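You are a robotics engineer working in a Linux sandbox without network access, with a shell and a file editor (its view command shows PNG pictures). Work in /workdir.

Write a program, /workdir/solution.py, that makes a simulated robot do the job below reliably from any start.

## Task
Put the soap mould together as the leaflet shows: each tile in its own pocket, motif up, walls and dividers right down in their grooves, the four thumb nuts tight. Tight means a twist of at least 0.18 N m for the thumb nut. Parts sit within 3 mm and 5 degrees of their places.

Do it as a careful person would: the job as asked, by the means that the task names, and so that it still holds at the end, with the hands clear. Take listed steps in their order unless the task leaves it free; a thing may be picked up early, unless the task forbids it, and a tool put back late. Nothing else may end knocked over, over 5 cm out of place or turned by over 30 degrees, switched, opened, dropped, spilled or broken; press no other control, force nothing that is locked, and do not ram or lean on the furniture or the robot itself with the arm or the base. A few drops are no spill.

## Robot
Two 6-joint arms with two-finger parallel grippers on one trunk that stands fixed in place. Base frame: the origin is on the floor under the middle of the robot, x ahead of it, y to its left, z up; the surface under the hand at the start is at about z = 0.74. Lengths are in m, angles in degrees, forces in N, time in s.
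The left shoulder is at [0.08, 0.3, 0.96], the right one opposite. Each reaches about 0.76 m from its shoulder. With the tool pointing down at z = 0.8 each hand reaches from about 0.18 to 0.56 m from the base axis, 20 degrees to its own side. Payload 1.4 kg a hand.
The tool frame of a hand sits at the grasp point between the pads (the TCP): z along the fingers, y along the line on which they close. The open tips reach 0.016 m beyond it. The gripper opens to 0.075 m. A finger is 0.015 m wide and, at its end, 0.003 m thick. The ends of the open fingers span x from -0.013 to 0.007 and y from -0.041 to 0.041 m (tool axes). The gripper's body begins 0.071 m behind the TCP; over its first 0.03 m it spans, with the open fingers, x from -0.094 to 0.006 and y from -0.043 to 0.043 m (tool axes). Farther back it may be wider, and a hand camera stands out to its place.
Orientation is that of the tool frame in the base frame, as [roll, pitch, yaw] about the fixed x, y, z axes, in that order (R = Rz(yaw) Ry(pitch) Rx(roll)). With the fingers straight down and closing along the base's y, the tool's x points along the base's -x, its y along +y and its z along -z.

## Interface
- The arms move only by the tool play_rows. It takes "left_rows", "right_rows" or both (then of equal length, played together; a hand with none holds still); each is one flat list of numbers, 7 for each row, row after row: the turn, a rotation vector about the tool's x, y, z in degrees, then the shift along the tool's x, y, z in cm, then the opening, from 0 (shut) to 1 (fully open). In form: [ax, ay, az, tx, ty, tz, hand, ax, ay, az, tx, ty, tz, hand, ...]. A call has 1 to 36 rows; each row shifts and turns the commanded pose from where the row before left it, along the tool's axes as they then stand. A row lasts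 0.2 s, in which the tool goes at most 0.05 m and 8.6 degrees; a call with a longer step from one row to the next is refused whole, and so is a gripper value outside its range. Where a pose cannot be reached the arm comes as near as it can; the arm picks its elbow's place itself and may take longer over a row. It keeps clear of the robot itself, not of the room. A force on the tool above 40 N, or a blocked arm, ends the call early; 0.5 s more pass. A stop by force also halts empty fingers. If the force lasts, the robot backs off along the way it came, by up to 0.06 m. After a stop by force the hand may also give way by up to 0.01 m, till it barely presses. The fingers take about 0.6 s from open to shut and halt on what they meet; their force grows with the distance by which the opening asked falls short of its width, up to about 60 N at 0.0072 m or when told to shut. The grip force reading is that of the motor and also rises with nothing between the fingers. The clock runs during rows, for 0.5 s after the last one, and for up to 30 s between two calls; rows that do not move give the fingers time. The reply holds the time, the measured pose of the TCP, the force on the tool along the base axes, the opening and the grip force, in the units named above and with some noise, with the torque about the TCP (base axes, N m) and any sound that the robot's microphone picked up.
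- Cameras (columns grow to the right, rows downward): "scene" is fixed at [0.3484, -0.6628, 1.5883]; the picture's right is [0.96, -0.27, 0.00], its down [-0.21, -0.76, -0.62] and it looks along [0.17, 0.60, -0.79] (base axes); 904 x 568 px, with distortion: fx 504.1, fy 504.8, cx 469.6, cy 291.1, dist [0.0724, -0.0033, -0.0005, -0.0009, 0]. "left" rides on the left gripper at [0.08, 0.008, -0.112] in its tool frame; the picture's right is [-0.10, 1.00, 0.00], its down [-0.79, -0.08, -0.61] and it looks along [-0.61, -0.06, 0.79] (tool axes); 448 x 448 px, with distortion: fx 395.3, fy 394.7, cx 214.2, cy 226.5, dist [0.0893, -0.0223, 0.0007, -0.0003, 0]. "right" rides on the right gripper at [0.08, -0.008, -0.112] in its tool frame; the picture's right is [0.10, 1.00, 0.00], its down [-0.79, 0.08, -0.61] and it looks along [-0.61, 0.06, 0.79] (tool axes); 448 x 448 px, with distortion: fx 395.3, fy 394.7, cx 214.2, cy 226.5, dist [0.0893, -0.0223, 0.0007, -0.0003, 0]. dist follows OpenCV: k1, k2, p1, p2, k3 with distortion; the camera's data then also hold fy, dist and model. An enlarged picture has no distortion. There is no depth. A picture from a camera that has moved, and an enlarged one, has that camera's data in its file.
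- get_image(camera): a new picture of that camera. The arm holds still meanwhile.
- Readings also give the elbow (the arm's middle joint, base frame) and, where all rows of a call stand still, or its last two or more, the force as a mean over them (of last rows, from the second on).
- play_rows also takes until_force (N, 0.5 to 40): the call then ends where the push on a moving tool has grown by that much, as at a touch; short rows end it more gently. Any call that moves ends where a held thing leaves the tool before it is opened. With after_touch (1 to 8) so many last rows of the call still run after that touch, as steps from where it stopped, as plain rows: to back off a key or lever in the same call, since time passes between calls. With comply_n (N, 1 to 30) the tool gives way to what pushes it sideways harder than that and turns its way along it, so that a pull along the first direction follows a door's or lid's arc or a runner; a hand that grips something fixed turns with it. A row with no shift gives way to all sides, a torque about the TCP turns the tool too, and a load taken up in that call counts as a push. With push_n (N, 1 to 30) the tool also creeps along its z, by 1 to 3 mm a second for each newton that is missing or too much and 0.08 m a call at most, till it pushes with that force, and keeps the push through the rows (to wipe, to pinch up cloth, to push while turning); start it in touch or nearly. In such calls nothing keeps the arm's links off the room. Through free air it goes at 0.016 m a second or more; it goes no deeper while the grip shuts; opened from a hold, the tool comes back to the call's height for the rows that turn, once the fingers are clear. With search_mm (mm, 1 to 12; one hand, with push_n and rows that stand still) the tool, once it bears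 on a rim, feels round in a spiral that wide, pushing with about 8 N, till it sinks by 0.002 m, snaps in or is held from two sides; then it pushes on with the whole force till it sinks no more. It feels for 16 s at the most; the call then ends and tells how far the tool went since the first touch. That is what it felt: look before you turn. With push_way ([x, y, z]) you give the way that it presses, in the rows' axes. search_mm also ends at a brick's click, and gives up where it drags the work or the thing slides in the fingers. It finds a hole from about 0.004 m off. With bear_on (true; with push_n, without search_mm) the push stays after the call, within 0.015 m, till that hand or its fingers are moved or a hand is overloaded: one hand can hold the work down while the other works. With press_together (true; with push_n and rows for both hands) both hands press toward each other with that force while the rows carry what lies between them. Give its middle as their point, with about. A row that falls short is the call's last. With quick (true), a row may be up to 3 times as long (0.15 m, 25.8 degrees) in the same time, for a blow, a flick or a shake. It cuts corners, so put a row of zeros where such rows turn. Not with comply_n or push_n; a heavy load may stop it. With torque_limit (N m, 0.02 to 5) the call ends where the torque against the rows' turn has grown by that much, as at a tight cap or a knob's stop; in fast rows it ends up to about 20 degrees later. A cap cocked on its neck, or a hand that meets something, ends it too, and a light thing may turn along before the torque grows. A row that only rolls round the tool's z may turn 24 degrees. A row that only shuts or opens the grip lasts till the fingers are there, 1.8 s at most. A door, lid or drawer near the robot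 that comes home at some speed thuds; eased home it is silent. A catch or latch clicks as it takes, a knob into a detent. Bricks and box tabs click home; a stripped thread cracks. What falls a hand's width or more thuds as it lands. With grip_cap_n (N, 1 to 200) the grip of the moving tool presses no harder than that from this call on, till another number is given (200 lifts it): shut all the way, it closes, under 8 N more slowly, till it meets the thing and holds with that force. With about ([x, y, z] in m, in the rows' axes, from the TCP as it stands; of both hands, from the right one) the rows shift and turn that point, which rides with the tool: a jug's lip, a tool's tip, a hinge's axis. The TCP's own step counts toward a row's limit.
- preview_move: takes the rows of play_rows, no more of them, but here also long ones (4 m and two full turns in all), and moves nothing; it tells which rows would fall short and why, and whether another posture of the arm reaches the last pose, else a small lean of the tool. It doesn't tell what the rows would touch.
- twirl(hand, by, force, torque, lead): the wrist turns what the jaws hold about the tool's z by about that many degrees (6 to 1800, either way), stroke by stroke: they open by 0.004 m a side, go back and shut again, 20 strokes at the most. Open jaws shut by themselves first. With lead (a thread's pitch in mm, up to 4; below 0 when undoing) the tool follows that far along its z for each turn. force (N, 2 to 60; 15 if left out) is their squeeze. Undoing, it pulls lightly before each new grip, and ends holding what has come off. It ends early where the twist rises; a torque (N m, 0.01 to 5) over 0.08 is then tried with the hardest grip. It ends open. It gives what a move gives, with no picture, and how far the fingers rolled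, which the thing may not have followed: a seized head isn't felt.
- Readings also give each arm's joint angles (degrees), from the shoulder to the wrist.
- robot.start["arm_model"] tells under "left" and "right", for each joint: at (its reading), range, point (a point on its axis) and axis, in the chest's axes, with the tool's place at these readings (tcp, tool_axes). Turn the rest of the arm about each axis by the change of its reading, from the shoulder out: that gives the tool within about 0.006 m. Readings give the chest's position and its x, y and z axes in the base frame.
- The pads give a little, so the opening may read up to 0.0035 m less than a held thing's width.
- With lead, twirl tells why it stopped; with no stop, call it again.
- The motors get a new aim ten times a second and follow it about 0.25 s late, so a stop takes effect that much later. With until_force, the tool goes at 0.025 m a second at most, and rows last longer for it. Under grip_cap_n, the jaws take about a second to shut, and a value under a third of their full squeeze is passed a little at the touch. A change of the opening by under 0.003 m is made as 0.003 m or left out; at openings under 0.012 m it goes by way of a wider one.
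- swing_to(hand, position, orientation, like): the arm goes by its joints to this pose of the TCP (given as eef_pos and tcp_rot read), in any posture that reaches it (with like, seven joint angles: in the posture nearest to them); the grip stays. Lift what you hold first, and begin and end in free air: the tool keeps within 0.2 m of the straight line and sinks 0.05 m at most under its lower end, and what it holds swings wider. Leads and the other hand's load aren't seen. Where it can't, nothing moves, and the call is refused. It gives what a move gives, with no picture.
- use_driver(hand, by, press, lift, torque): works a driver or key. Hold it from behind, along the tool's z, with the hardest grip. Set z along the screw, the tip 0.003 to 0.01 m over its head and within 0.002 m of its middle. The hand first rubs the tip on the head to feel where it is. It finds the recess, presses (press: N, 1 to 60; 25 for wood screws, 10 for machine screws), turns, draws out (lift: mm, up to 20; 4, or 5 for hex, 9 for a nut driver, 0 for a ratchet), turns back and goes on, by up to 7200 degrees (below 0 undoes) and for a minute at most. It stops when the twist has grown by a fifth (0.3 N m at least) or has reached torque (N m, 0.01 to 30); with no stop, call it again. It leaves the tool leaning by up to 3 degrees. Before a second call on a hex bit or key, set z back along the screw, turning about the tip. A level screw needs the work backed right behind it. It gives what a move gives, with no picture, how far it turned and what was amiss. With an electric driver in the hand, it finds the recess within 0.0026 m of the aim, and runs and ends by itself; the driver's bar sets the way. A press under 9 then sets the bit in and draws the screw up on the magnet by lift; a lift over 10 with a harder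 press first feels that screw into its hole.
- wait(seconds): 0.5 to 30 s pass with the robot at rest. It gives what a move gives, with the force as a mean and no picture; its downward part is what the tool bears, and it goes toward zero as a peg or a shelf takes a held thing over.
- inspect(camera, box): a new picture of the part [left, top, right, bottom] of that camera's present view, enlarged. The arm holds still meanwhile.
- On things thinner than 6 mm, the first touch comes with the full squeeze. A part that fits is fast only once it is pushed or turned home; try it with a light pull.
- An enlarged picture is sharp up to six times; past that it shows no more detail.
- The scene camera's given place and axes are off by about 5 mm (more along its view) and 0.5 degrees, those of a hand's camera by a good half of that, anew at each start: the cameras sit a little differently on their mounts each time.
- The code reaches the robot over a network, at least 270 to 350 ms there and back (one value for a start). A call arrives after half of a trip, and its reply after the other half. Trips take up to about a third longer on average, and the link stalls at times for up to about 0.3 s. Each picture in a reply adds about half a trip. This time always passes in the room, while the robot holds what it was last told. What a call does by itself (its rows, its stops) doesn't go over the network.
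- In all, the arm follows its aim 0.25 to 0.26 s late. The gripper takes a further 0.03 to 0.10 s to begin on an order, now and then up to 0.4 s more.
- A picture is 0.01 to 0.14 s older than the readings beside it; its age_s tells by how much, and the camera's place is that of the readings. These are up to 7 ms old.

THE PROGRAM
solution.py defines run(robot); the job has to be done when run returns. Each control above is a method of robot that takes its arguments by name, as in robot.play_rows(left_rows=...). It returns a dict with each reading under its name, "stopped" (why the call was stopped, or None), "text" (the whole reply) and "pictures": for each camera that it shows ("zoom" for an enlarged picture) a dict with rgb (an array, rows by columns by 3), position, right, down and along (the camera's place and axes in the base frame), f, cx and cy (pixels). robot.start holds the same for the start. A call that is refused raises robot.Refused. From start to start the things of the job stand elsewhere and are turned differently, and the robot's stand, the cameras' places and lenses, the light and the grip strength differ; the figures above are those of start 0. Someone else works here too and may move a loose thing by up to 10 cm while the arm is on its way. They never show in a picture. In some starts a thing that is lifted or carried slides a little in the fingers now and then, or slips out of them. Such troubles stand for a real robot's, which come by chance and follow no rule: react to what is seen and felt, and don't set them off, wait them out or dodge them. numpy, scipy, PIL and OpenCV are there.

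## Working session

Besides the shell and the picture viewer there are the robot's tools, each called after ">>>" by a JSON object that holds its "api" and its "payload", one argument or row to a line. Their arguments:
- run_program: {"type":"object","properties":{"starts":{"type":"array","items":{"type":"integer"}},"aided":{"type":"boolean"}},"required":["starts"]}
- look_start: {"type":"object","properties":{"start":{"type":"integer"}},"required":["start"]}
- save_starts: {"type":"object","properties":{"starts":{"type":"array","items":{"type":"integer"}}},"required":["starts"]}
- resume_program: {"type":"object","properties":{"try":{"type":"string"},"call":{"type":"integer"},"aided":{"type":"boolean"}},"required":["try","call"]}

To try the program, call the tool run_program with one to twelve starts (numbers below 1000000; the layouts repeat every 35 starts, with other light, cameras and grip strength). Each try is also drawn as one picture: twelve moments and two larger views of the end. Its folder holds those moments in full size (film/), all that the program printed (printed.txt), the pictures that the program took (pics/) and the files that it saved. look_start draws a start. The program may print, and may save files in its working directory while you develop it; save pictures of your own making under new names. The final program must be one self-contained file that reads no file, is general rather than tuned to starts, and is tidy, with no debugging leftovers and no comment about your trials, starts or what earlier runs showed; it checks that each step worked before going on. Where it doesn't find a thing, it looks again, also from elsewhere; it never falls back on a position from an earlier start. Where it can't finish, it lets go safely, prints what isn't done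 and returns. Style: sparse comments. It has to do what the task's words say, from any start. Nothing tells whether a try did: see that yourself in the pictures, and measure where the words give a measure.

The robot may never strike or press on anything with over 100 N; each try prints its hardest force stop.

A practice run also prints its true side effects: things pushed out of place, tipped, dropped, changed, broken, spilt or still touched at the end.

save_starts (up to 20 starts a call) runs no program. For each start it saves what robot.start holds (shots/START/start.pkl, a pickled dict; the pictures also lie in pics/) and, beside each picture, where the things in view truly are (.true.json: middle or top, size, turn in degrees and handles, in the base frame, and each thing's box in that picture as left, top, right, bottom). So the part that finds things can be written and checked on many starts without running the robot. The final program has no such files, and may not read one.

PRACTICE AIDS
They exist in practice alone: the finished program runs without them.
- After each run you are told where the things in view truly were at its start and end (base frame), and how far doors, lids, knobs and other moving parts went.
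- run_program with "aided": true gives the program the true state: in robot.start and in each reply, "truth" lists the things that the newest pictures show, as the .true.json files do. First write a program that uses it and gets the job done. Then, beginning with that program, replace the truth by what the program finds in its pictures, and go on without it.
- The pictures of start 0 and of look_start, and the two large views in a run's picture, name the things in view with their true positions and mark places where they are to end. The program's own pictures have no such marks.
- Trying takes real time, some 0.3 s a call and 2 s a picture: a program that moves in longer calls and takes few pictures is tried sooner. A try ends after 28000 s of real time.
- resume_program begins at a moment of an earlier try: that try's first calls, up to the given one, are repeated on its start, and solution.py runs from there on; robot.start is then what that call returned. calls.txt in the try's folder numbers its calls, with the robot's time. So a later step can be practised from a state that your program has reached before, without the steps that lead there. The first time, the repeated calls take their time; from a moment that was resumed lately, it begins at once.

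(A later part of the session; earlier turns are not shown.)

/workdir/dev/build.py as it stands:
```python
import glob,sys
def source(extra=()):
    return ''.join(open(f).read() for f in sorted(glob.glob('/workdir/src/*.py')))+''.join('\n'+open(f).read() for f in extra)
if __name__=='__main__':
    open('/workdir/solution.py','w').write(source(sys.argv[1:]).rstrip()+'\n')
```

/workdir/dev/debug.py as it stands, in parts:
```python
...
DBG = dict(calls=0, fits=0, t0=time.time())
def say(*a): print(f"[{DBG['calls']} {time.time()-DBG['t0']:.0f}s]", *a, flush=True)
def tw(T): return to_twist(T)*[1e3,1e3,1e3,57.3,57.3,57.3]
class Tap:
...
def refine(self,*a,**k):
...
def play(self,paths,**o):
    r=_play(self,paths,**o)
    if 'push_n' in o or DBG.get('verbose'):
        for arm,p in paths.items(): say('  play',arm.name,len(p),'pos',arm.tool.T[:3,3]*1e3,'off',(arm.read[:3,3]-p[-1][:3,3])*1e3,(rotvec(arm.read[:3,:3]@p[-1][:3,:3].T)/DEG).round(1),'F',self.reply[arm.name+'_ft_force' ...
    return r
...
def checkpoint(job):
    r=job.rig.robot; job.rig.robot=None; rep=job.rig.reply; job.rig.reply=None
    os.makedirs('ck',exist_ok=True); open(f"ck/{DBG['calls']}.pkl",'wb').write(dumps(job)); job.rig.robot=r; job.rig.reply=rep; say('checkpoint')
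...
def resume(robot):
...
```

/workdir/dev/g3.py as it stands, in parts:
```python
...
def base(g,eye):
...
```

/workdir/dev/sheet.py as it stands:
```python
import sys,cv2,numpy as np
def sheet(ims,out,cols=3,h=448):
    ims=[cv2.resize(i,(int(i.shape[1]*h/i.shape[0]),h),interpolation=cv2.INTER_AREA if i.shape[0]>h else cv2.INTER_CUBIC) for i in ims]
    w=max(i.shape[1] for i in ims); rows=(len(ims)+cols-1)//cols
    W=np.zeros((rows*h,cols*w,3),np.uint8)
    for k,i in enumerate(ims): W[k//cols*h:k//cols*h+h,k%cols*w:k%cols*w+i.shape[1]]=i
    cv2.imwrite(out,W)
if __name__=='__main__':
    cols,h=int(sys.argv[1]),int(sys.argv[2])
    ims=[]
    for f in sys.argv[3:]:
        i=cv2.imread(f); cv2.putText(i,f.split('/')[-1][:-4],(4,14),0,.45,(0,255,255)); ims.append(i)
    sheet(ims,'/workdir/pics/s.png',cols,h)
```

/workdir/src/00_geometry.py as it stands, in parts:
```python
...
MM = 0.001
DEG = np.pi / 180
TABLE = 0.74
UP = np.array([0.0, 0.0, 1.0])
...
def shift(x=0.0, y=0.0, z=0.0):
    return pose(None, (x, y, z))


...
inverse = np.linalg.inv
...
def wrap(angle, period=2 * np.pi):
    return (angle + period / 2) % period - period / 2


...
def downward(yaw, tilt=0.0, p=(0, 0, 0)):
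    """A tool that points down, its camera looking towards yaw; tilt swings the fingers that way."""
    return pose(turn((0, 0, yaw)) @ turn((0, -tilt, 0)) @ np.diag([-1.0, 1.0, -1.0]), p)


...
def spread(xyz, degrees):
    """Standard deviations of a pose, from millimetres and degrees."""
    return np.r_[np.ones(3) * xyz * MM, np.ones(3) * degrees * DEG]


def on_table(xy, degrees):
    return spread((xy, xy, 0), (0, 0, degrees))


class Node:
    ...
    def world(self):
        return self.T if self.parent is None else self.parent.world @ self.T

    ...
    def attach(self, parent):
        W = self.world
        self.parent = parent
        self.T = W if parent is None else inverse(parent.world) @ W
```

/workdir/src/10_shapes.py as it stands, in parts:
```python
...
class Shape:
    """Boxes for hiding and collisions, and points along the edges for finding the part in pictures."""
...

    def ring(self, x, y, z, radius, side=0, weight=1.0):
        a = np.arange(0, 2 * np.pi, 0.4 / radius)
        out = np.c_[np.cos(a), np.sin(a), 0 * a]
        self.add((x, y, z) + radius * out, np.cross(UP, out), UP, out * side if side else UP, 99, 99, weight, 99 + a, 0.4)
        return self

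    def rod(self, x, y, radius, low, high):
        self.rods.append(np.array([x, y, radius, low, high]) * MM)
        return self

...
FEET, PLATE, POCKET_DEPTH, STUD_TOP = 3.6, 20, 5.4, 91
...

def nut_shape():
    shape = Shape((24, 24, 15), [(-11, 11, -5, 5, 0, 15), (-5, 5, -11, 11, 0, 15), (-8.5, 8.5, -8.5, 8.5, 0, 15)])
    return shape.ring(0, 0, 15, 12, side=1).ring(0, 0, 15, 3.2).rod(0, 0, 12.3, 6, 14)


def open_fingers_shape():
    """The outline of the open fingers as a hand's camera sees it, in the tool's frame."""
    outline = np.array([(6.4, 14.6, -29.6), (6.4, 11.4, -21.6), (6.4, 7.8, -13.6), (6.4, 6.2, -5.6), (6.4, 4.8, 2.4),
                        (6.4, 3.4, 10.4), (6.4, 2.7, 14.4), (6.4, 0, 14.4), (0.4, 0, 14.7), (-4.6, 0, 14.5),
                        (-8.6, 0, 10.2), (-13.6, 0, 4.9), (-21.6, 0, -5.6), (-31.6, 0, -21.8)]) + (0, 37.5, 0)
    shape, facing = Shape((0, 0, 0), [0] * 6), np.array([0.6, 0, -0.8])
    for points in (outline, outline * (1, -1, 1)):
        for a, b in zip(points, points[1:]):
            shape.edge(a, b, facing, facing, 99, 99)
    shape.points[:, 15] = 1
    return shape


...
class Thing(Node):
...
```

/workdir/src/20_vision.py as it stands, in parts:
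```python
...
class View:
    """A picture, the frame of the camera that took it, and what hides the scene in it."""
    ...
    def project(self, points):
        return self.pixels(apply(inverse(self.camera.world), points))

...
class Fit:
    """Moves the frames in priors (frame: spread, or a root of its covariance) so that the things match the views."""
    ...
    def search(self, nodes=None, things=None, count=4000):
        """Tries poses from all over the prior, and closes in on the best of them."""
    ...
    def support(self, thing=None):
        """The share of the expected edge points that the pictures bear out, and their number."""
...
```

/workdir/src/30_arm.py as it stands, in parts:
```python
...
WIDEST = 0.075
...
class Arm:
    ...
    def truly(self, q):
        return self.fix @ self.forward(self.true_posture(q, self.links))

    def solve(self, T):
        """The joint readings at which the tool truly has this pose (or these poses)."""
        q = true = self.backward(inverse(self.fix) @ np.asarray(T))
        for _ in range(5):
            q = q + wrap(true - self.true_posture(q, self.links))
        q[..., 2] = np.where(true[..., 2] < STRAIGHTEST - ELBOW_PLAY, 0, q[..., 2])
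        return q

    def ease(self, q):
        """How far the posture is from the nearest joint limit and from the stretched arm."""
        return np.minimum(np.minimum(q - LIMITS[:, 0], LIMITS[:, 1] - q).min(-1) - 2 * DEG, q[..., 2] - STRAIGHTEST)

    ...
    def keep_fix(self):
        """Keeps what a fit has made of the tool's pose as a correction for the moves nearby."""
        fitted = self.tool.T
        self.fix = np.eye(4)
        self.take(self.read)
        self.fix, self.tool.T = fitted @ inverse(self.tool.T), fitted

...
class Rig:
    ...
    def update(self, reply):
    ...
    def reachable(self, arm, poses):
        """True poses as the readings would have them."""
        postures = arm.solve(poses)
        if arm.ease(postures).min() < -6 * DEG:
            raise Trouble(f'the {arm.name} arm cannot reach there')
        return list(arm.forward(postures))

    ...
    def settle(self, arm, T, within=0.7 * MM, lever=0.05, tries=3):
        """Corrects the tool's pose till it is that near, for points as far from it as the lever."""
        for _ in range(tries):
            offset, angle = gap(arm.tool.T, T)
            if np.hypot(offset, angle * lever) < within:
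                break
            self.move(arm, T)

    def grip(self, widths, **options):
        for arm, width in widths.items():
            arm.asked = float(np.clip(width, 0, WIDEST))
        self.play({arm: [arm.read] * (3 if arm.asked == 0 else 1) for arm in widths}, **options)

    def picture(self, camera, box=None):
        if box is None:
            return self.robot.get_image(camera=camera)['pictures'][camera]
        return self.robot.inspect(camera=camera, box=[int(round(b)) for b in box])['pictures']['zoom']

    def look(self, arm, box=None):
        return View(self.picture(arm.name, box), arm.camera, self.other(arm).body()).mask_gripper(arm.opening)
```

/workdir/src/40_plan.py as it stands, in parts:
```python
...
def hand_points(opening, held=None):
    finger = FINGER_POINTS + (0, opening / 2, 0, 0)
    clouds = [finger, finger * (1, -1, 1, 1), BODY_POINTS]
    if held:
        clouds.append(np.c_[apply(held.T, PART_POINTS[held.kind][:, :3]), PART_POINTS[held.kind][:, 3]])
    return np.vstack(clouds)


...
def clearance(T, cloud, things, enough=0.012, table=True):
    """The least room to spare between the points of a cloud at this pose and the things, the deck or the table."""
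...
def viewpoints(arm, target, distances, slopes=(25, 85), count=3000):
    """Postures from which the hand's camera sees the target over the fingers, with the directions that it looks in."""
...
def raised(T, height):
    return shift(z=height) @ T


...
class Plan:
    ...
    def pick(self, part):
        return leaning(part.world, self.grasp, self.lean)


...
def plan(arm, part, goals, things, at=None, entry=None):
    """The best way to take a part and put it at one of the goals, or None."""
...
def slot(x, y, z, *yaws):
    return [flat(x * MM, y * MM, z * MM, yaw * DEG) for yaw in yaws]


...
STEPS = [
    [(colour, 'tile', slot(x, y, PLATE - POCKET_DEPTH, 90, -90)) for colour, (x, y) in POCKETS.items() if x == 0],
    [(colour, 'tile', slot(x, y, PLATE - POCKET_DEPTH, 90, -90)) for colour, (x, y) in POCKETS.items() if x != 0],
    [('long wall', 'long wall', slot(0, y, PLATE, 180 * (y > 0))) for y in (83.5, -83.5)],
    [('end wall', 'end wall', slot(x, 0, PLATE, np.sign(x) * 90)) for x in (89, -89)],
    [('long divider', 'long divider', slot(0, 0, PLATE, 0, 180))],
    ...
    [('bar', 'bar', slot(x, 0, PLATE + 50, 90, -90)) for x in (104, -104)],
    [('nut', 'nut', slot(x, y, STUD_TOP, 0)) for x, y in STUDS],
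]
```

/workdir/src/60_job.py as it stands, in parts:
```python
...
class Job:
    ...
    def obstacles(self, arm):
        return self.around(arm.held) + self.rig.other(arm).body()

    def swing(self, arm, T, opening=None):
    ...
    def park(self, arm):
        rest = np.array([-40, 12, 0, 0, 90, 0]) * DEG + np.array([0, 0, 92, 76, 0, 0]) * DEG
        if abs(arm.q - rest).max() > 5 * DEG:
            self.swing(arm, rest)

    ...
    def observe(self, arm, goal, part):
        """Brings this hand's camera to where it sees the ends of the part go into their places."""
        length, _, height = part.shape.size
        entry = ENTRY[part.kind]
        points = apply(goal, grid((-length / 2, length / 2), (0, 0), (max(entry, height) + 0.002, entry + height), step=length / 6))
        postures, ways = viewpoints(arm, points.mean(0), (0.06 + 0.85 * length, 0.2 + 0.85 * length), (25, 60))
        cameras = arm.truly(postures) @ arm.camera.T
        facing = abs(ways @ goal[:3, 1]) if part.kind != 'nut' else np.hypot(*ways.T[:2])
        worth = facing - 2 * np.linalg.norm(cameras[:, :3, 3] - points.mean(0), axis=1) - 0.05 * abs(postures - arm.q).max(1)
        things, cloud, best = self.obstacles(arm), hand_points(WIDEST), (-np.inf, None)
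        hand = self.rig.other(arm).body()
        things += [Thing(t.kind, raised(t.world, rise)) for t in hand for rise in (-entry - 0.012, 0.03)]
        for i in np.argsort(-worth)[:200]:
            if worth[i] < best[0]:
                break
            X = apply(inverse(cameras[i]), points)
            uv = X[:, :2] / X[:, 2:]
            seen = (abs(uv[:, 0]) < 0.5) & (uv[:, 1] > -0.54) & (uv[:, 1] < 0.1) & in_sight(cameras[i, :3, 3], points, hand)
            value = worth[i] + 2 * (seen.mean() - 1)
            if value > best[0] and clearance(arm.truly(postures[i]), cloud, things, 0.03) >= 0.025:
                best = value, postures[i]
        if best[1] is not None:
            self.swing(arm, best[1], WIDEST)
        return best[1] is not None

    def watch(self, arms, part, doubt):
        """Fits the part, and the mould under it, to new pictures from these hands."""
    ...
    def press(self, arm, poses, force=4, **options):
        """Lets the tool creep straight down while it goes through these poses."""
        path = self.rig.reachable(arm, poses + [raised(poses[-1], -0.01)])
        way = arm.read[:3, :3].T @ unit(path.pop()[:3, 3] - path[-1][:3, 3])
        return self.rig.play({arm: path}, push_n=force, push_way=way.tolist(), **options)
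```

View /workdir/pics/s.png

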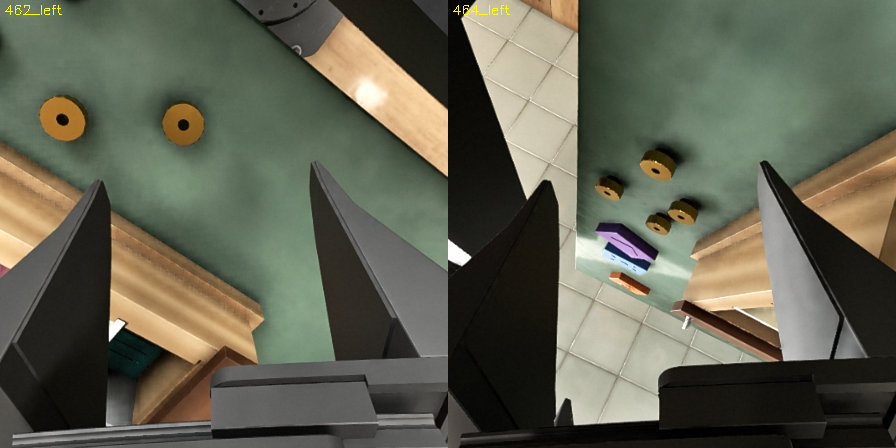

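```bash
cd /workdir && cat > dev/t2.py <<'EOF'
def run(robot):
    robot=Tap(robot); job=resume(robot); rig=job.rig; arm=rig.left
    out=[]
    for slopes,px in (((70,85),[(63,119),(184,125)]),((25,32),[(209,168),(160,191),(233,214),(208,227)])):
        q,w=viewpoints(arm,np.array([.25,0.0,.75]),(.22,.28),slopes)
        ok=[i for i in range(len(q)) if clearance(arm.truly(q[i]),hand_points(WIDEST),job.obstacles(arm),.03)>.02 and w[i][0]<.3]
        job.swing(arm,q[ok[0]],WIDEST)
        v=rig.look(arm); C=arm.camera.world; nuts=[]
        for u in px:
            d=C[:3,:3]@np.r_[(u-v.centre)/v.f,1]; X=C[:3,3]+d*(.755-C[2,3])/d[2]; say(X*1e3); nuts.append(Thing('nut',shift(X[0],X[1],TABLE)))
        u=np.array(px[0]); p=rig.picture('left',np.r_[u-38,u+38].clip(0,447)); out.append((p,C))
    pickle.dump(out,open('log.pkl','wb'))
    job.things+=nuts; job.park(arm); checkpoint(job)
    print(' '*2100+'.')
EOF
python dev/build.py dev/debug.py dev/t2.py
```

```text
(no output)
```

>>> {"api": "resume_program", "payload": {
  "try": "019_start7",
  "call": 410
}}

```text
start 7: the program ran to its end; ended at 658 s after 7 calls; force stops 0; side effects: none; picture: runs/021_start7/film.png
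truly, at the start (base frame, m): mould base middle [0.427, -0.029, 0.786], turned 86.0 degrees; pink motif tile middle [0.367, -0.356, 0.747], turned -97.0 degrees; yellow motif tile middle [0.283, -0.449, 0.747], turned 12.0 degrees; teal motif tile middle [0.362, -0.235, 0.747], turned 142.0 degrees; purple motif tile middle [0.256, -0.26, 0.747], turned 57.0 degrees; orange motif tile middle [0.365, -0.543, 0.747], turned -110.0 degrees; blue motif tile middle [0.266, -0.356, 0.747], turned -93.0 degrees; long wall middle [0.248, 0.221, 0.765], turned -91.0 degrees; end wall middle [0.347, 0.213, 0.765], turned 96.0 degrees; cross divider middle [0.501, 0.212, 0.771], turned -93.0 degrees; clamp bar middle [0.45, -0.286, 0.745], turned -85.0 degrees; long wall middle [0.29, 0.22, 0.765], turned 92.0 degrees; end wall middle [0.404, 0.215, 0.765], turned -100.0 degrees; cross divider middle [0.541, 0.21, 0.771], turned -93.0 degrees; clamp bar middle [0.62, -0.4, 0.745], turned 5.0 degrees; long divider middle [0.461, 0.214, 0.771], turned -93.0 degrees
truly, at the end (base frame, m): mould base middle [0.426, -0.029, 0.786], turned 86.0 degrees; pink motif tile middle [0.385, -0.084, 0.762], turned -94.0 degrees; yellow motif tile middle [0.388, -0.026, 0.762], turned 87.0 degrees; teal motif tile middle [0.392, 0.03, 0.762], turned 86.0 degrees; purple motif tile middle [0.256, -0.26, 0.747], turned 57.0 degrees; orange motif tile middle [0.3, -0.536, 0.747], turned -110.0 degrees; blue motif tile middle [0.266, -0.356, 0.747], turned -93.0 degrees; long wall middle [0.343, -0.024, 0.785], turned -94.0 degrees; end wall middle [0.421, -0.118, 0.785], turned -3.0 degrees; cross divider middle [0.428, -0.001, 0.785], turned 177.0 degrees; clamp bar middle [0.42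, -0.132, 0.815], turned -3.0 degrees; long wall middle [0.51, -0.034, 0.785], turned 86.0 degrees; end wall middle [0.432, 0.06, 0.785], turned 176.0 degrees; cross divider middle [0.425, -0.058, 0.785], turned -3.0 degrees; clamp bar middle [0.433, 0.075, 0.815], turned -3.0 degrees; long divider middle [0.426, -0.029, 0.785], turned 87.0 degrees
[410 1s] resumed /workdir/runs/019_start7/ck/410.pkl
[412 6s] [286.48 -79.62 755.  ]
[412 6s] [250.46 -20.48 755.  ]
[415 10s] [251.2  -16.11 755.  ]
[415 10s] [ 220.64 -103.76  755.  ]
[415 10s] [285.69 -72.79 755.  ]
[415 10s] [ 275.19 -133.92  755.  ]
[417 12s] checkpoint
                                                                                                                                                                                                                                                                                                                                                                                                                                                                                                                                                                                                                                                                                                                                                                                                                                                                                                                                                                                                                                                                                                                                                                                                                                                                                                                                                                                                                                                                                                                                                                                                                                                                                                                                                                                                                                             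                                                                                                                                                                                                                                                                                                                                       .
```

```bash
cd /workdir && head -12 runs/021_start7/printed.txt | cut -c1-150; python dev/sheet.py 2 600 runs/021_start7/pics/*zoom.png
```

```text
[410 1s] resumed /workdir/runs/019_start7/ck/410.pkl
[412 6s] [286.48 -79.62 755.  ]
[412 6s] [250.46 -20.48 755.  ]
[415 10s] [251.2  -16.11 755.  ]
[415 10s] [ 220.64 -103.76  755.  ]
[415 10s] [285.69 -72.79 755.  ]
[415 10s] [ 275.19 -133.92  755.  ]
[417 12s] checkpoint
                                                                                                                                                      
```

View /workdir/pics/s.png

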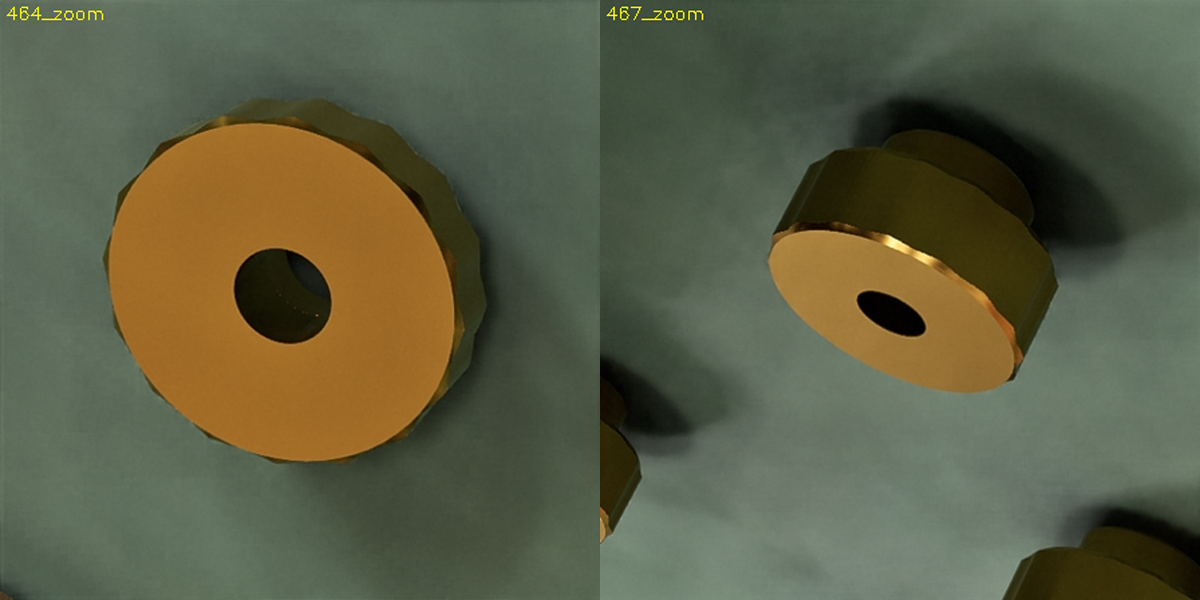

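```bash
cd /workdir && python - <<'EOF'
p='src/10_shapes.py'; s=open(p).read()
s=s.replace("def ring(self, x, y, z, radius, side=0, weight=1.0):","def ring(self, x, y, z, radius, side=0, weight=1.0, face=UP):")
s=s.replace("np.cross(UP, out), UP, out * side if side else UP,","np.cross(UP, out), face, out * side if side else face,")
a=s.index("def nut_shape"); b=s.index("def open_fingers_shape")
s=s[:a]+'''def nut_shape():
    discs = [(-r * c, r * c, -r * s, r * s, low, high) for r, low, high in ((12.1, 5.5, 15), (7, 0, 5.5))
             for c, s in ((0.97, 0.24), (0.83, 0.56), (0.56, 0.83), (0.24, 0.97))]
    shape = Shape((24, 24, 15), discs).ring(0, 0, 15, 11.8, side=1).ring(0, 0, 15, 3.25, weight=1.5)
    shape.ring(0, 0, 5.5, 12.1, side=1, weight=0.6, face=-UP).ring(0, 0, 0, 7, side=1, weight=0.5, face=-UP)
    return shape.rod(0, 0, 12.2, 6, 14).rod(0, 0, 7.1, 0.5, 5)


'''+s[b:]
open(p,'w').write(s)
p='src/40_plan.py'; s=open(p).read()
s=s.replace("slot(x, y, STUD_TOP, 0))","slot(x, y, STUD_TOP, *range(0, 360, 10)))")
open(p,'w').write(s)
EOF
cat > dev/t2.py <<'EOF'
def nut_at(job,where,part): return (tw(inverse(job.base.world@where)@part.world)).round(1)
def run(robot):
    robot=Tap(robot); job=resume(robot); rig=job.rig; arm=rig.right
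    nuts=[t for t in job.things if t.kind=='nut']
    slots=min((s for _,_,s in STEPS[7]),key=lambda s:np.linalg.norm((job.base.world@s[0])[:3,3]-arm.foot))
    part=nuts[2]
    way=plan(arm,part,[job.base.world@s for s in slots],job.things); say(way.cost,way.opening)
    job.pick(way,part); say('w',arm.opening)
    where=inverse(job.base.world)@way.goal
    tool_at=lambda h: raised(job.base.world@where@inverse(part.T),h)
    job.swing(arm,tool_at(.015)); arms=[arm]
    if job.observe(rig.left,job.base.world@where,part): arms.append(rig.left)
    job.watch(arms,part,1); say('in hand',tw(part.T))
    for _ in range(3):
        rig.settle(arm,tool_at(.003),.0005,.03,3); job.watch(arms,part,.35); say('hover',nut_at(job,where,part))
        if abs(nut_at(job,where,part)[:2]).max()<.5: break
    job.info=(arms,part,where)
    checkpoint(job)
    def zoom():
        v=View(rig.picture('left'),rig.left.camera); u=v.project((job.base.world@where)[None,:3,3])[0]; rig.picture('left',np.r_[u-55,u+55].clip(0,447))
    zoom()
    job.press(arm,[arm.tool.T]*6,3); job.watch(arms,part,.5); say('pressed',nut_at(job,where,part)); zoom()
    for by in (360,720):
        r=robot.twirl(hand='right',by=by,force=15,lead=1.0); rig.update(r); say(r['text'][-500:]); say('q',arm.q/DEG,'tool',tw(inverse(tool_at(0))@arm.tool.T)); zoom()
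    print(' '*2100+'.')
EOF
python dev/build.py dev/debug.py dev/t2.py
```

```text
(no output)
```

>>> {"api": "resume_program", "payload": {
  "try": "021_start7",
  "call": 7
}}

```text
start 7: the program crashed; ended at 15 s after 0 calls; force stops 0; side effects: none; picture: runs/022_start7/film.png
truly, at the start (base frame, m): mould base middle [0.427, -0.029, 0.786], turned 86.0 degrees; pink motif tile middle [0.367, -0.356, 0.747], turned -97.0 degrees; yellow motif tile middle [0.283, -0.449, 0.747], turned 12.0 degrees; teal motif tile middle [0.362, -0.235, 0.747], turned 142.0 degrees; purple motif tile middle [0.256, -0.26, 0.747], turned 57.0 degrees; orange motif tile middle [0.365, -0.543, 0.747], turned -110.0 degrees; blue motif tile middle [0.266, -0.356, 0.747], turned -93.0 degrees; long wall middle [0.248, 0.221, 0.765], turned -91.0 degrees; end wall middle [0.347, 0.213, 0.765], turned 96.0 degrees; cross divider middle [0.501, 0.212, 0.771], turned -93.0 degrees; clamp bar middle [0.45, -0.286, 0.745], turned -85.0 degrees; long wall middle [0.29, 0.22, 0.765], turned 92.0 degrees; end wall middle [0.404, 0.215, 0.765], turned -100.0 degrees; cross divider middle [0.541, 0.21, 0.771], turned -93.0 degrees; clamp bar middle [0.62, -0.4, 0.745], turned 5.0 degrees; long divider middle [0.461, 0.214, 0.771], turned -93.0 degrees
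truly, at the end (base frame, m): mould base middle [0.427, -0.029, 0.786], turned 86.0 degrees; pink motif tile middle [0.367, -0.356, 0.747], turned -97.0 degrees; yellow motif tile middle [0.283, -0.449, 0.747], turned 12.0 degrees; teal motif tile middle [0.362, -0.235, 0.747], turned 142.0 degrees; purple motif tile middle [0.256, -0.26, 0.747], turned 57.0 degrees; orange motif tile middle [0.365, -0.543, 0.747], turned -110.0 degrees; blue motif tile middle [0.266, -0.356, 0.747], turned -93.0 degrees; long wall middle [0.248, 0.221, 0.765], turned -91.0 degrees; end wall middle [0.347, 0.213, 0.765], turned 96.0 degrees; cross divider middle [0.501, 0.212, 0.771], turned -93.0 degrees; clamp bar middle [0.45, -0.286, 0.745], turned -85.0 degrees; long wall middle [0.29, 0.22, 0.765], turned 92.0 degrees; end wall middle [0.404, 0.215, 0.765], turned -100.0 degrees; cross divider middle [0.541, 0.21, 0.771], turned -93.0 degrees; clamp bar middle [0.62, -0.4, 0.745], turned 5.0 degrees; long divider middle [0.461, 0.214, 0.771], turned -93.0 degrees
Traceback (most recent call last):
  File "solution.py", line 1328, in run
    robot=Tap(robot); job=resume(robot); rig=job.rig; arm=rig.right
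                          ~~~~~~^^^^^^^
  File "solution.py", line 1324, in resume
    f=sorted(best)[-1]; job=restore(f,robot); say('resumed',f); return job
      ~~~~~~~~~~~~^^^^
IndexError: list index out of range
```

```bash
cd /workdir && tail -2 runs/021_start7/calls.txt; ls runs/021_start7/ck
```

```text
416 654.1 s inspect
417 658.4 s play_rows
417.pkl
```

>>> {"api": "resume_program", "payload": {
  "try": "021_start7",
  "call": 417
}}

```text
start 7: the program crashed; ended at 692 s after 23 calls; force stops 0; side effects: sm nut3 is still touched; picture: runs/023_start7/film.png
truly, at the start (base frame, m): mould base middle [0.427, -0.029, 0.786], turned 86.0 degrees; pink motif tile middle [0.367, -0.356, 0.747], turned -97.0 degrees; yellow motif tile middle [0.283, -0.449, 0.747], turned 12.0 degrees; teal motif tile middle [0.362, -0.235, 0.747], turned 142.0 degrees; purple motif tile middle [0.256, -0.26, 0.747], turned 57.0 degrees; orange motif tile middle [0.365, -0.543, 0.747], turned -110.0 degrees; blue motif tile middle [0.266, -0.356, 0.747], turned -93.0 degrees; long wall middle [0.248, 0.221, 0.765], turned -91.0 degrees; end wall middle [0.347, 0.213, 0.765], turned 96.0 degrees; cross divider middle [0.501, 0.212, 0.771], turned -93.0 degrees; clamp bar middle [0.45, -0.286, 0.745], turned -85.0 degrees; long wall middle [0.29, 0.22, 0.765], turned 92.0 degrees; end wall middle [0.404, 0.215, 0.765], turned -100.0 degrees; cross divider middle [0.541, 0.21, 0.771], turned -93.0 degrees; clamp bar middle [0.62, -0.4, 0.745], turned 5.0 degrees; long divider middle [0.461, 0.214, 0.771], turned -93.0 degrees
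truly, at the end (base frame, m): mould base middle [0.426, -0.029, 0.786], turned 86.0 degrees; pink motif tile middle [0.385, -0.084, 0.762], turned -94.0 degrees; yellow motif tile middle [0.388, -0.026, 0.762], turned 87.0 degrees; teal motif tile middle [0.392, 0.03, 0.762], turned 86.0 degrees; purple motif tile middle [0.256, -0.26, 0.747], turned 57.0 degrees; orange motif tile middle [0.3, -0.536, 0.747], turned -110.0 degrees; blue motif tile middle [0.266, -0.356, 0.747], turned -93.0 degrees; long wall middle [0.343, -0.024, 0.785], turned -94.0 degrees; end wall middle [0.421, -0.118, 0.785], turned -3.0 degrees; cross divider middle [0.428, -0.001, 0.785], turned 177.0 degrees; clamp bar middle [0.42, -0.132, 0.815], turned -3.0 degrees; long wall middle [0.51, -0.034, 0.785], turned 86.0 degrees; end wall middle [0.432, 0.06, 0.785], turned 176.0 degrees; cross divider middle [0.425, -0.058, 0.785], turned -3.0 degrees; clamp bar middle [0.433, 0.075, 0.815], turned -3.0 degrees; long divider middle [0.426, -0.029, 0.785], turned 87.0 degrees
tart7/ck/417.pkl
[417 11s] 3.354016019060465 0.035
[419 16s]  fit sight 0.78/242 nut 0.72/48 [-0.7 -3.7  0.   0.   0.   0. ]|nut 0.71/58 [-0.6 -2.7  0.   0.   0.  -0. ]|nut 0.81/63 [ 0.5 -4.4  0.   0.   0.  -0.3] [-1.5 -1.2  1.4  0.3 -0.3  0.1]
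[421 18s]  fit sight 0.77/244 nut 0.71/48 [ 0.3 -0.   0.   0.   0.   0. ]|nut 0.69/59 [ 0.6 -0.2  0.   0.   0.  -0.1]|nut 0.83/60 [ 0.3 -0.1  0.   0.   0.  -0. ] [-0.4  0.3  0.2  0.3 -0.1  0. ]
[426 23s] w 0.0243
[428 30s]  fit watch 0.83/643 nut 0.76/60 [-0.8  0.3 -0.3 -0.  -0.6 -0. ]|base 0.87/136 [ 0.1 -0.7  0.   0.   0.  -0.2] [ 0.1 -0.1 -0.8  0.1 -0.1 -0. ]
[428 30s] in hand [  -0.79   -0.11   19.39 -179.22   16.31    0.82]
[431 34s]  fit watch 0.82/621 nut 0.82/60 [-0.1  0.  -0.   0.   0.2 -0. ]|base 0.88/146 [0.9 0.5 0.  0.  0.  0.2] [-0.2 -0.2 -0.1  0.1  0.1  0. ]
[431 34s] hover [-0.2  0.9  2.6  0.1 -0.  -0.6]
[434 38s]  fit watch 0.81/619 nut 0.81/60 [-0.1  0.  -0.1  0.   0.1  0. ]|base 0.88/146 [-0.3  0.3  0.   0.   0.   0. ] [-0.   0.1  0.  -0.1 -0.1  0. ]
[434 38s] hover [-0.5 -0.6  2.8 -0.1  0.2  0.1]
[438 42s]  fit watch 0.80/613 nut 0.81/60 [-0.1  0.  -0.1  0.   0.1  0. ]|base 0.87/146 [ 0.1 -0.4  0.   0.   0.  -0. ] [ 0.1 -0.  -0.  -0.   0.1 -0. ]
[438 42s] hover [-0.3 -0.3  3.7  0.1  0.1  0.2]
[438 42s] checkpoint
Traceback (most recent call last):
  File "solution.py", line 1346, in run
    zoom()
    ~~~~^^
  File "solution.py", line 1345, in zoom
    v=View(rig.picture('left'),rig.left.camera); u=v.project((job.base.world@where)[None,:3,3])[0]; rig.picture('left',np.r_[u-55,u+55].clip(0,447))
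                                                                                                    ~~~~~~~~~~~^^^^^^^^^^^^^^^^^^^^^^^^^^^^^^^^^^^^^
  File "solution.py", line 774, in picture
    return self.robot.inspect(camera=camera, box=[int(round(b)) for b in box])['pictures']['zoom']
           ~~~~~~~~~~~~~~~~~~^^^^^^^^^^^^^^^^^^^^^^^^^^^^^^^^^^^^^^^^^^^^^^^^^
  File "solution.py", line 1253, in call
    r=getattr(s._r,name)(**k); DBG['calls']+=1
Refused: the box must be [left, top, right, bottom]
```

```bash
cd /workdir && python - <<'EOF'
p='src/60_job.py'; s=open(p).read()
s=s.replace("(0.06 + 0.85 * length, 0.2 + 0.85 * length), (25, 60))","max(0.2, 0.06 + 0.85 * length) + np.array([0, 0.14]), (20, 60))")
open(p,'w').write(s)
p='dev/t2.py'; s=open(p).read()
a=s.index("    nuts=[t"); b=s.index("    def zoom")
s=s[:a]+"""    arms,part,where=job.info
    tool_at=lambda h: raised(job.base.world@where@inverse(part.T),h)
    if job.observe(rig.left,job.base.world@where,part): arms.append(rig.left)
    job.watch(arms,part,.5); say('hover',nut_at(job,where,part))
    checkpoint(job)
"""+s[b:]
open(p,'w').write(s)
EOF
python dev/build.py dev/debug.py dev/t2.py
```

```text
(no output)
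```

>>> {"api": "resume_program", "payload": {
  "try": "023_start7",
  "call": 438
}}

```text
start 7: the program ran to its end; ended at 807 s after 16 calls; force stops 0; side effects: none; picture: runs/024_start7/film.png
truly, at the start (base frame, m): mould base middle [0.427, -0.029, 0.786], turned 86.0 degrees; pink motif tile middle [0.367, -0.356, 0.747], turned -97.0 degrees; yellow motif tile middle [0.283, -0.449, 0.747], turned 12.0 degrees; teal motif tile middle [0.362, -0.235, 0.747], turned 142.0 degrees; purple motif tile middle [0.256, -0.26, 0.747], turned 57.0 degrees; orange motif tile middle [0.365, -0.543, 0.747], turned -110.0 degrees; blue motif tile middle [0.266, -0.356, 0.747], turned -93.0 degrees; long wall middle [0.248, 0.221, 0.765], turned -91.0 degrees; end wall middle [0.347, 0.213, 0.765], turned 96.0 degrees; cross divider middle [0.501, 0.212, 0.771], turned -93.0 degrees; clamp bar middle [0.45, -0.286, 0.745], turned -85.0 degrees; long wall middle [0.29, 0.22, 0.765], turned 92.0 degrees; end wall middle [0.404, 0.215, 0.765], turned -100.0 degrees; cross divider middle [0.541, 0.21, 0.771], turned -93.0 degrees; clamp bar middle [0.62, -0.4, 0.745], turned 5.0 degrees; long divider middle [0.461, 0.214, 0.771], turned -93.0 degrees
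truly, at the end (base frame, m): mould base middle [0.426, -0.029, 0.786], turned 87.0 degrees; pink motif tile middle [0.385, -0.084, 0.762], turned -93.0 degrees; yellow motif tile middle [0.388, -0.026, 0.762], turned 87.0 degrees; teal motif tile middle [0.392, 0.03, 0.762], turned 87.0 degrees; purple motif tile middle [0.256, -0.26, 0.747], turned 57.0 degrees; orange motif tile middle [0.3, -0.536, 0.747], turned -110.0 degrees; blue motif tile middle [0.266, -0.356, 0.747], turned -93.0 degrees; long wall middle [0.343, -0.024, 0.785], turned -94.0 degrees; end wall middle [0.421, -0.118, 0.785], turned -3.0 degrees; cross divider middle [0.428, -0.001, 0.785], turned 177.0 degrees; clamp bar middle [0.42, -0.132, 0.815], turned -3.0 degrees; long wall middle [0.51, -0.034, 0.785], turned 86.0 degrees; end wall middle [0.431, 0.06, 0.785], turned 176.0 degrees; cross divider middle [0.425, -0.058, 0.785], turned -3.0 degrees; clamp bar middle [0.433, 0.075, 0.815], turned -3.0 degrees; long divider middle [0.426, -0.029, 0.785], turned 87.0 degrees
 [0.03, 0.0, 0.06]
right_opening: 0.0749
right_finger_force: 0.0
right_joint angles: [23.1, 20.7, 0.0, 112.5, 50.5, 89.0, 90.2]
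right_elbow: [0.1638, -0.2561, 1.2069]
chest position: [-0.0001, -0.0, 0.9601]
chest axes: [[1.0, 0.0, 0.0], [0.0, 1.0, 0.0], [0.0, 0.0, 1.0]]
fingers rolled: 231.0
strokes: 3
[452 204s] q [ 23.1  20.7 112.5  50.5  89.   90.2] tool [-2.22 -0.46  6.74  0.17 -0.67 46.05]
                                                                                                                                                                                                                                                                                                                                                                                                                                                                                                                                                                                                                                                                                                                                                                                                                                                                                                                                                                                                                                                                                                                                                                                                                                                                                                                                                                                                                                                                                                                                                                                                                                                                                                                                                                                                                                                                                                                                                                                                                                                                                                                                                                                    .
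```

```bash
cd /workdir && grep -v "^   *\.$" runs/024_start7/printed.txt | cut -c1-420 | grep -v "^left_\|^right_[emjtf]\|^chest"; python dev/sheet.py 4 448 runs/024_start7/pics/*zoom.png
```

```text
[438 27s] resumed /workdir/runs/023_start7/ck/438.pkl
[441 35s]  fit watch 0.80/1166 nut 0.75/90 [-1.1  0.  -1.2  0.   0.8 -0. ]|base 0.85/244 [0.2 0.2 0.  0.  0.  0.1] [-0.1  0.   0.1 -0.1  0.  -0.1] [ 0.8 -2.3 -1.3  0.4  0.1  0.3]
[441 35s] hover [-1.5 -0.4  2.5  0.   0.9  0.3]
[441 35s] checkpoint
[444 43s]   play right 6 pos [ 335.23 -125.63  847.32] off [-1.1   0.31 -6.9 ] [0.2 0.1 0.1] F [-1.0, -1.2, 1.7] w 24.3
[446 47s]  fit watch 0.82/1124 nut 0.78/91 [-0.3  0.  -0.4  0.  -0.  -0. ]|base 0.87/234 [-0.3  0.1  0.   0.   0.   0. ] [-0.  -0.5 -0.2 -0.   0.1  0.1] [-0.4  0.2 -0.4  0.  -0.1 -0. ]
[446 47s] pressed [-0.6 -0.3 -4.6 -0.2  0.7  0.3]
[449 124s] twirl TEXT ['t: 741.7', 'fingers rolled: 360.0', 'strokes: 3']
[449 124s] 9]
right_opening: 0.0746
fingers rolled: 360.0
strokes: 3
[449 124s] q [ 24.6  28.3 100.9  54.7  88.7  43.3] tool [-7.21  1.35  5.46  0.5  -0.37 -2.37]
[452 204s] twirl TEXT ['t: 806.3', 'fingers rolled: 231.0', 'strokes: 3']
[452 204s] ]
right_opening: 0.0749
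fingers rolled: 231.0
strokes: 3
[452 204s] q [ 23.1  20.7 112.5  50.5  89.   90.2] tool [-2.22 -0.46  6.74  0.17 -0.67 46.05]
```

View /workdir/pics/s.png

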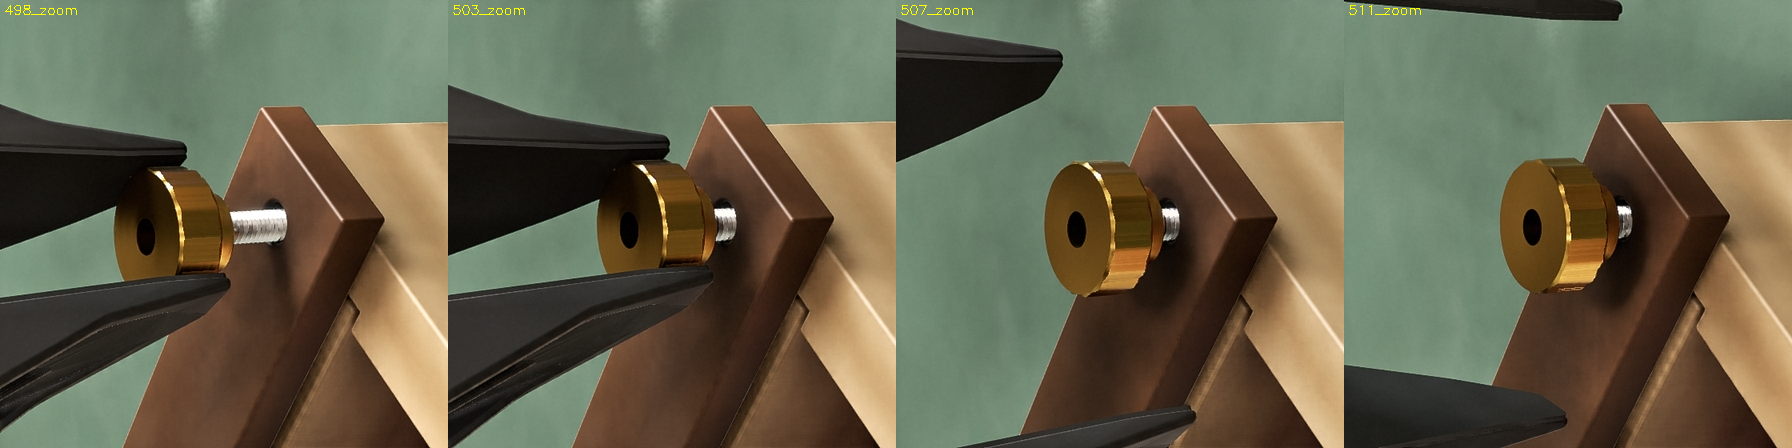

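```bash
cd /workdir
cat > dev/t2.py <<'EOF'
def nut_at(job,where,part): return (tw(inverse(job.base.world@where)@part.world)).round(1)
def tau(rig,arm):
    F=np.array(rig.reply[arm.name+'_ft_force']); M=np.array(rig.reply[arm.name+'_moment']); r=arm.read[:3,0]*.044
    return 'Mz %.2f tau6 %.2f'%(M[2],(M+np.cross(r,F))[2]),F
def run(robot):
    robot=Tap(robot); job=resume(robot); rig=job.rig; arm=rig.right
    arms,part,where=job.info
    job.press(arm,[arm.tool.T]*6,3); job.watch(arms,part,.5); say('pressed',nut_at(job,where,part))
    job.park(rig.left)
    DBG['quiet']=('watch',)
    def span(p):
        yaws=np.arctan2(*(p-arm.foot)[1::-1])+np.arange(150,-150,-2)*DEG
        ok=arm.ease(arm.solve([downward(a,0,p) for a in yaws]))>3*DEG
        runs=[list(g) for k,g in itertools.groupby(range(len(ok)),lambda i:ok[i]) if k]
        r=max(runs,key=len); return yaws[r[0]],yaws[r[-1]]
    z=nut_at(job,where,part)[2]*MM
    def centre(): return (job.base.world@where)[:3,3]+UP*(z+.019)
    hi,lo=span(centre()); say('span',hi/DEG,lo/DEG)
    for i in range(14):
        a=lo+wrap(np.arctan2(-arm.tool.T[1,0],-arm.tool.T[0,0])-lo-2)+2
        arm.asked=0; n=int((a-lo)/(13*DEG))+1
        path=[arm.read]+rig.reachable(arm,[downward(y,0,centre()-UP*(a-y)/6283) for y in np.linspace(a,lo,n+1)[1:]])
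        st=rig.play({arm:path},quick=True,grip_cap_n=12,torque_limit=.3)
        t=tau(rig,arm); w=arm.opening; off=(arm.tool.T[:3,3]-centre())*1e3; b=lo+wrap(np.arctan2(-arm.tool.T[1,0],-arm.tool.T[0,0])-lo-2)+2
        if i==0: arm.held=None; part.attach(job.base); job.placed.append(part); part.T=raised(where,z)
        arm.asked=.042; n=int((hi-b)/(22*DEG))+1
        rig.play({arm:[arm.read]+rig.reachable(arm,[downward(y,0,centre()) for y in np.linspace(b,hi,n+1)[1:]])},quick=True)
        B=job.base.T.copy(); mould=[job.base]+job.placed
        fit=Fit([rig.look(arm)],mould,{part:spread((0,0,1),0),job.base:on_table(2,.7),arm.tool:spread(.7,.15)},job.things,spacing=3)
        DBG['quiet']=('run',); fit.search([job.base,arm.tool],mould,2000).search([part],[part],100).refine(); arm.keep_fix()
        z=nut_at(job,where,part)[2]*MM
        say(i,'turned %.0f'%((a-b)/DEG),*t,'w %.1f'%(w*1e3),'off',off.round(1),'z %.2f'%(z*1e3),'%.2f/%d'%fit.support(part),'base',tw(inverse(B)@job.base.T)[[0,1,5]].round(1),rig.reply['t'])
        checkpoint(job)
        if st: break
    print(' '*2100+'.')
EOF
python dev/build.py dev/debug.py dev/t2.py
```

```text
(no output)
```

>>> {"api": "resume_program", "payload": {
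  "try": "024_start7",
  "call": 441
}}

```text
start 7: the program ran to its end; ended at 854 s after 46 calls; force stops 0; side effects: none; picture: runs/025_start7/film.png
truly, at the start (base frame, m): mould base middle [0.427, -0.029, 0.786], turned 86.0 degrees; pink motif tile middle [0.367, -0.356, 0.747], turned -97.0 degrees; yellow motif tile middle [0.283, -0.449, 0.747], turned 12.0 degrees; teal motif tile middle [0.362, -0.235, 0.747], turned 142.0 degrees; purple motif tile middle [0.256, -0.26, 0.747], turned 57.0 degrees; orange motif tile middle [0.365, -0.543, 0.747], turned -110.0 degrees; blue motif tile middle [0.266, -0.356, 0.747], turned -93.0 degrees; long wall middle [0.248, 0.221, 0.765], turned -91.0 degrees; end wall middle [0.347, 0.213, 0.765], turned 96.0 degrees; cross divider middle [0.501, 0.212, 0.771], turned -93.0 degrees; clamp bar middle [0.45, -0.286, 0.745], turned -85.0 degrees; long wall middle [0.29, 0.22, 0.765], turned 92.0 degrees; end wall middle [0.404, 0.215, 0.765], turned -100.0 degrees; cross divider middle [0.541, 0.21, 0.771], turned -93.0 degrees; clamp bar middle [0.62, -0.4, 0.745], turned 5.0 degrees; long divider middle [0.461, 0.214, 0.771], turned -93.0 degrees
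truly, at the end (base frame, m): mould base middle [0.426, -0.029, 0.786], turned 86.0 degrees; pink motif tile middle [0.384, -0.084, 0.762], turned -94.0 degrees; yellow motif tile middle [0.388, -0.026, 0.762], turned 87.0 degrees; teal motif tile middle [0.392, 0.03, 0.762], turned 86.0 degrees; purple motif tile middle [0.256, -0.26, 0.747], turned 57.0 degrees; orange motif tile middle [0.3, -0.536, 0.747], turned -110.0 degrees; long wall middle [0.343, -0.024, 0.785], turned -94.0 degrees; end wall middle [0.421, -0.118, 0.785], turned -3.0 degrees; cross divider middle [0.428, -0.001, 0.785], turned 177.0 degrees; clamp bar middle [0.419, -0.132, 0.815], turned -3.0 degrees; long wall middle [0.509, -0.034, 0.785], turned 86.0 degrees; end wall middle [0.431, 0.06, 0.785], turned 176.0 degrees; cross divider middle [0.424, -0.058, 0.785], turned -3.0 degrees; clamp bar middle [0.433, 0.075, 0.815], turned -4.0 degrees; long divider middle [0.426, -0.029, 0.785], turned 86.0 degrees; thumb nut middle [0.249, -0.022, 0.747], turned 60.0 degrees
off [ 0.5 -0.3 -1. ] z -10.70 0.73/121 base [-0.5 -0.8 -0. ] 827.9
[481 304s] checkpoint
[484 327s] 12 turned 235 Mz 0.20 tau6 0.03 [3.8 0.7 0.3] w 24.3 off [ 0.1  0.6 -0.6] z -11.50 0.59/121 base [-0.1  0.  -0.5] 840.6
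[484 327s] checkpoint
[487 350s] 13 turned 235 Mz 0.12 tau6 0.09 [ 0.7 -0.4  0.9] w 24.3 off [ 1.1 -0.7 -0.2] z -11.80 0.69/120 base [-1.5 -1.3 -0.3] 853.7
[487 350s] checkpoint
                                                                                                                                                                                                                                                                                                                                                                                                                                                                                                                                                                                                                                                                                                                                                                                                                                                                                                                                                                                                                                                                                                                                                                                                                                                                                                                                                                                                                                                                                                                                                                                                                                                                                                                                                                                                                                                                                                                                                                                                                                                                                                                                                                                    .
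```

```bash
cd /workdir && grep -v "^   *\.$\|checkpoint" runs/025_start7/printed.txt | cut -c1-220
```

```text
[441 6s] resumed /workdir/runs/024_start7/ck/441.pkl
[442 12s]   play right 6 pos [ 334.87 -125.34  847.  ] off [-1.5   0.61 -7.2 ] [0.2 0.1 0.1] F [-2.2, -1.0, 1.9] w 24.3
[444 17s]  fit watch 0.83/1121 nut 0.78/90 [-0.4  0.  -0.5  0.   0.  -0. ]|base 0.87/235 [-0.1  0.4  0.   0.   0.   0.1] [-0.3 -0.6 -0.5 -0.   0.1  0.1] [-0.4  0.4 -0.5  0.  -0.1 -0. ]
[444 17s] pressed [-0.7 -0.3 -4.7 -0.2  0.7  0.2]
[445 38s] span 146.0476624610632 -91.9523375389368
[448 51s] 0 turned 67 Mz 0.04 tau6 0.10 [-1.3 -1.9  5.2] w 25.0 off [0.8 1.2 1.6] z -4.80 0.81/121 base [-1.5  0.4  0. ] 709.3
[451 78s] 1 turned 236 Mz 0.01 tau6 -0.12 [ 2.9  1.8 -2.5] w 24.0 off [ 1.4  0.8 -1.6] z -5.60 0.83/117 base [ 0.5 -0.6 -0. ] 719.5
[454 102s] 2 turned 236 Mz 0.08 tau6 0.09 [-0.2 -0.8  3.8] w 25.0 off [-0.   1.   0.4] z -6.10 0.81/118 base [-0.3  0.6  0. ] 729.9
[457 127s] 3 turned 236 Mz 0.04 tau6 -0.07 [2.5 0.8 2.7] w 24.0 off [0.9 1.7 0.2] z -6.80 0.81/121 base [ 1.2 -0.7  0. ] 740.1
[460 147s] 4 turned 236 Mz 0.02 tau6 -0.09 [ 2.4  0.7 -1.4] w 25.0 off [ 0.   0.2 -1.2] z -7.40 0.81/115 base [-0.6  0.8  0.1] 750.6
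[463 170s] 5 turned 236 Mz 0.05 tau6 0.00 [ 1.1 -0.1  2.3] w 24.0 off [0.7 0.6 1.1] z -8.20 0.77/122 base [-0.2 -0.6 -0.1] 761.0
[466 192s] 6 turned 237 Mz 0.09 tau6 -0.07 [ 3.5  1.2 -0.7] w 24.6 off [ 0.3  0.4 -0.8] z -8.50 0.54/116 base [-0.3  0.9 -0. ] 771.5
[469 215s] 7 turned 237 Mz 0.03 tau6 0.06 [-0.7 -1.1  1.4] w 24.0 off [1.6 0.7 0.2] z -9.30 0.79/120 base [ 0.1 -0.9 -0. ] 782.1
[472 236s] 8 turned 236 Mz 0.03 tau6 0.03 [ 0.1 -0.6  1.7] w 25.0 off [ 0.1  0.7 -0.6] z -10.00 0.74/121 base [0.4 0.3 0.1] 792.4
[475 258s] 9 turned 235 Mz 0.26 tau6 0.16 [2.2 0.8 1.1] w 24.3 off [0.1 0.  0.2] z -10.60 0.70/121 base [1.  0.6 0.1] 802.5
[478 282s] 10 turned 235 Mz 0.17 tau6 0.14 [ 0.8 -1.7  2.8] w 24.3 off [ 0.2 -0.1 -0.8] z -10.80 0.76/119 base [-0.4  0.3 -0.1] 815.2
[481 304s] 11 turned 235 Mz 0.17 tau6 0.17 [ 0.  -1.3  0.2] w 24.3 off [ 0.5 -0.3 -1. ] z -10.70 0.73/121 base [-0.5 -0.8 -0. ] 827.9
[484 327s] 12 turned 235 Mz 0.20 tau6 0.03 [3.8 0.7 0.3] w 24.3 off [ 0.1  0.6 -0.6] z -11.50 0.59/121 base [-0.1  0.  -0.5] 840.6
[487 350s] 13 turned 235 Mz 0.12 tau6 0.09 [ 0.7 -0.4  0.9] w 24.3 off [ 1.1 -0.7 -0.2] z -11.80 0.69/120 base [-1.5 -1.3 -0.3] 853.7
```

```bash
cd /workdir && python - <<'EOF'
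p='dev/t2.py'; s=open(p).read()
a=s.index("    job.press(arm"); b=s.index("    def span")
s=s[:a]+s[b:]
a=s.index("    for i in range(14)")
s=s[:a]+"""    a=hi
    for cap,n in ((22,7),(35,6),(200,8)):
        rig.grip({arm:0},grip_cap_n=cap)
        for i in range(n):
            a-=6*DEG
            rig.play({arm:rig.reachable(arm,[downward(a,0,centre())]*3)})
            b=lo+wrap(np.arctan2(-arm.tool.T[1,0],-arm.tool.T[0,0])-lo-2)+2
            say(cap,'cmd %.1f got %.1f'%((hi-a)/DEG,(hi-b)/DEG),*tau(rig,arm),'w %.1f'%(arm.opening*1e3),rig.reply['right_finger_force'],((arm.tool.T[:3,3]-centre())*1e3).round(1))
        rig.grip({arm:.04}); say('open',*tau(rig,arm))
        B=job.base.T.copy(); mould=[job.base]+job.placed; DBG['quiet']=('run',)
        fit=Fit([rig.look(arm)],mould,{part:spread((0,0,1),0),job.base:on_table(4,3),arm.tool:spread(.7,.15)},job.things,spacing=3)
        fit.search([job.base,arm.tool],mould,4000).search([part],[part],100).refine(); arm.keep_fix(); say('base',tw(inverse(B)@job.base.T)[[0,1,5]].round(1),nut_at(job,where,part))
    print(' '*2100+'.')
"""
open(p,'w').write(s)
EOF
python dev/build.py dev/debug.py dev/t2.py
```

```text
(no output)
```

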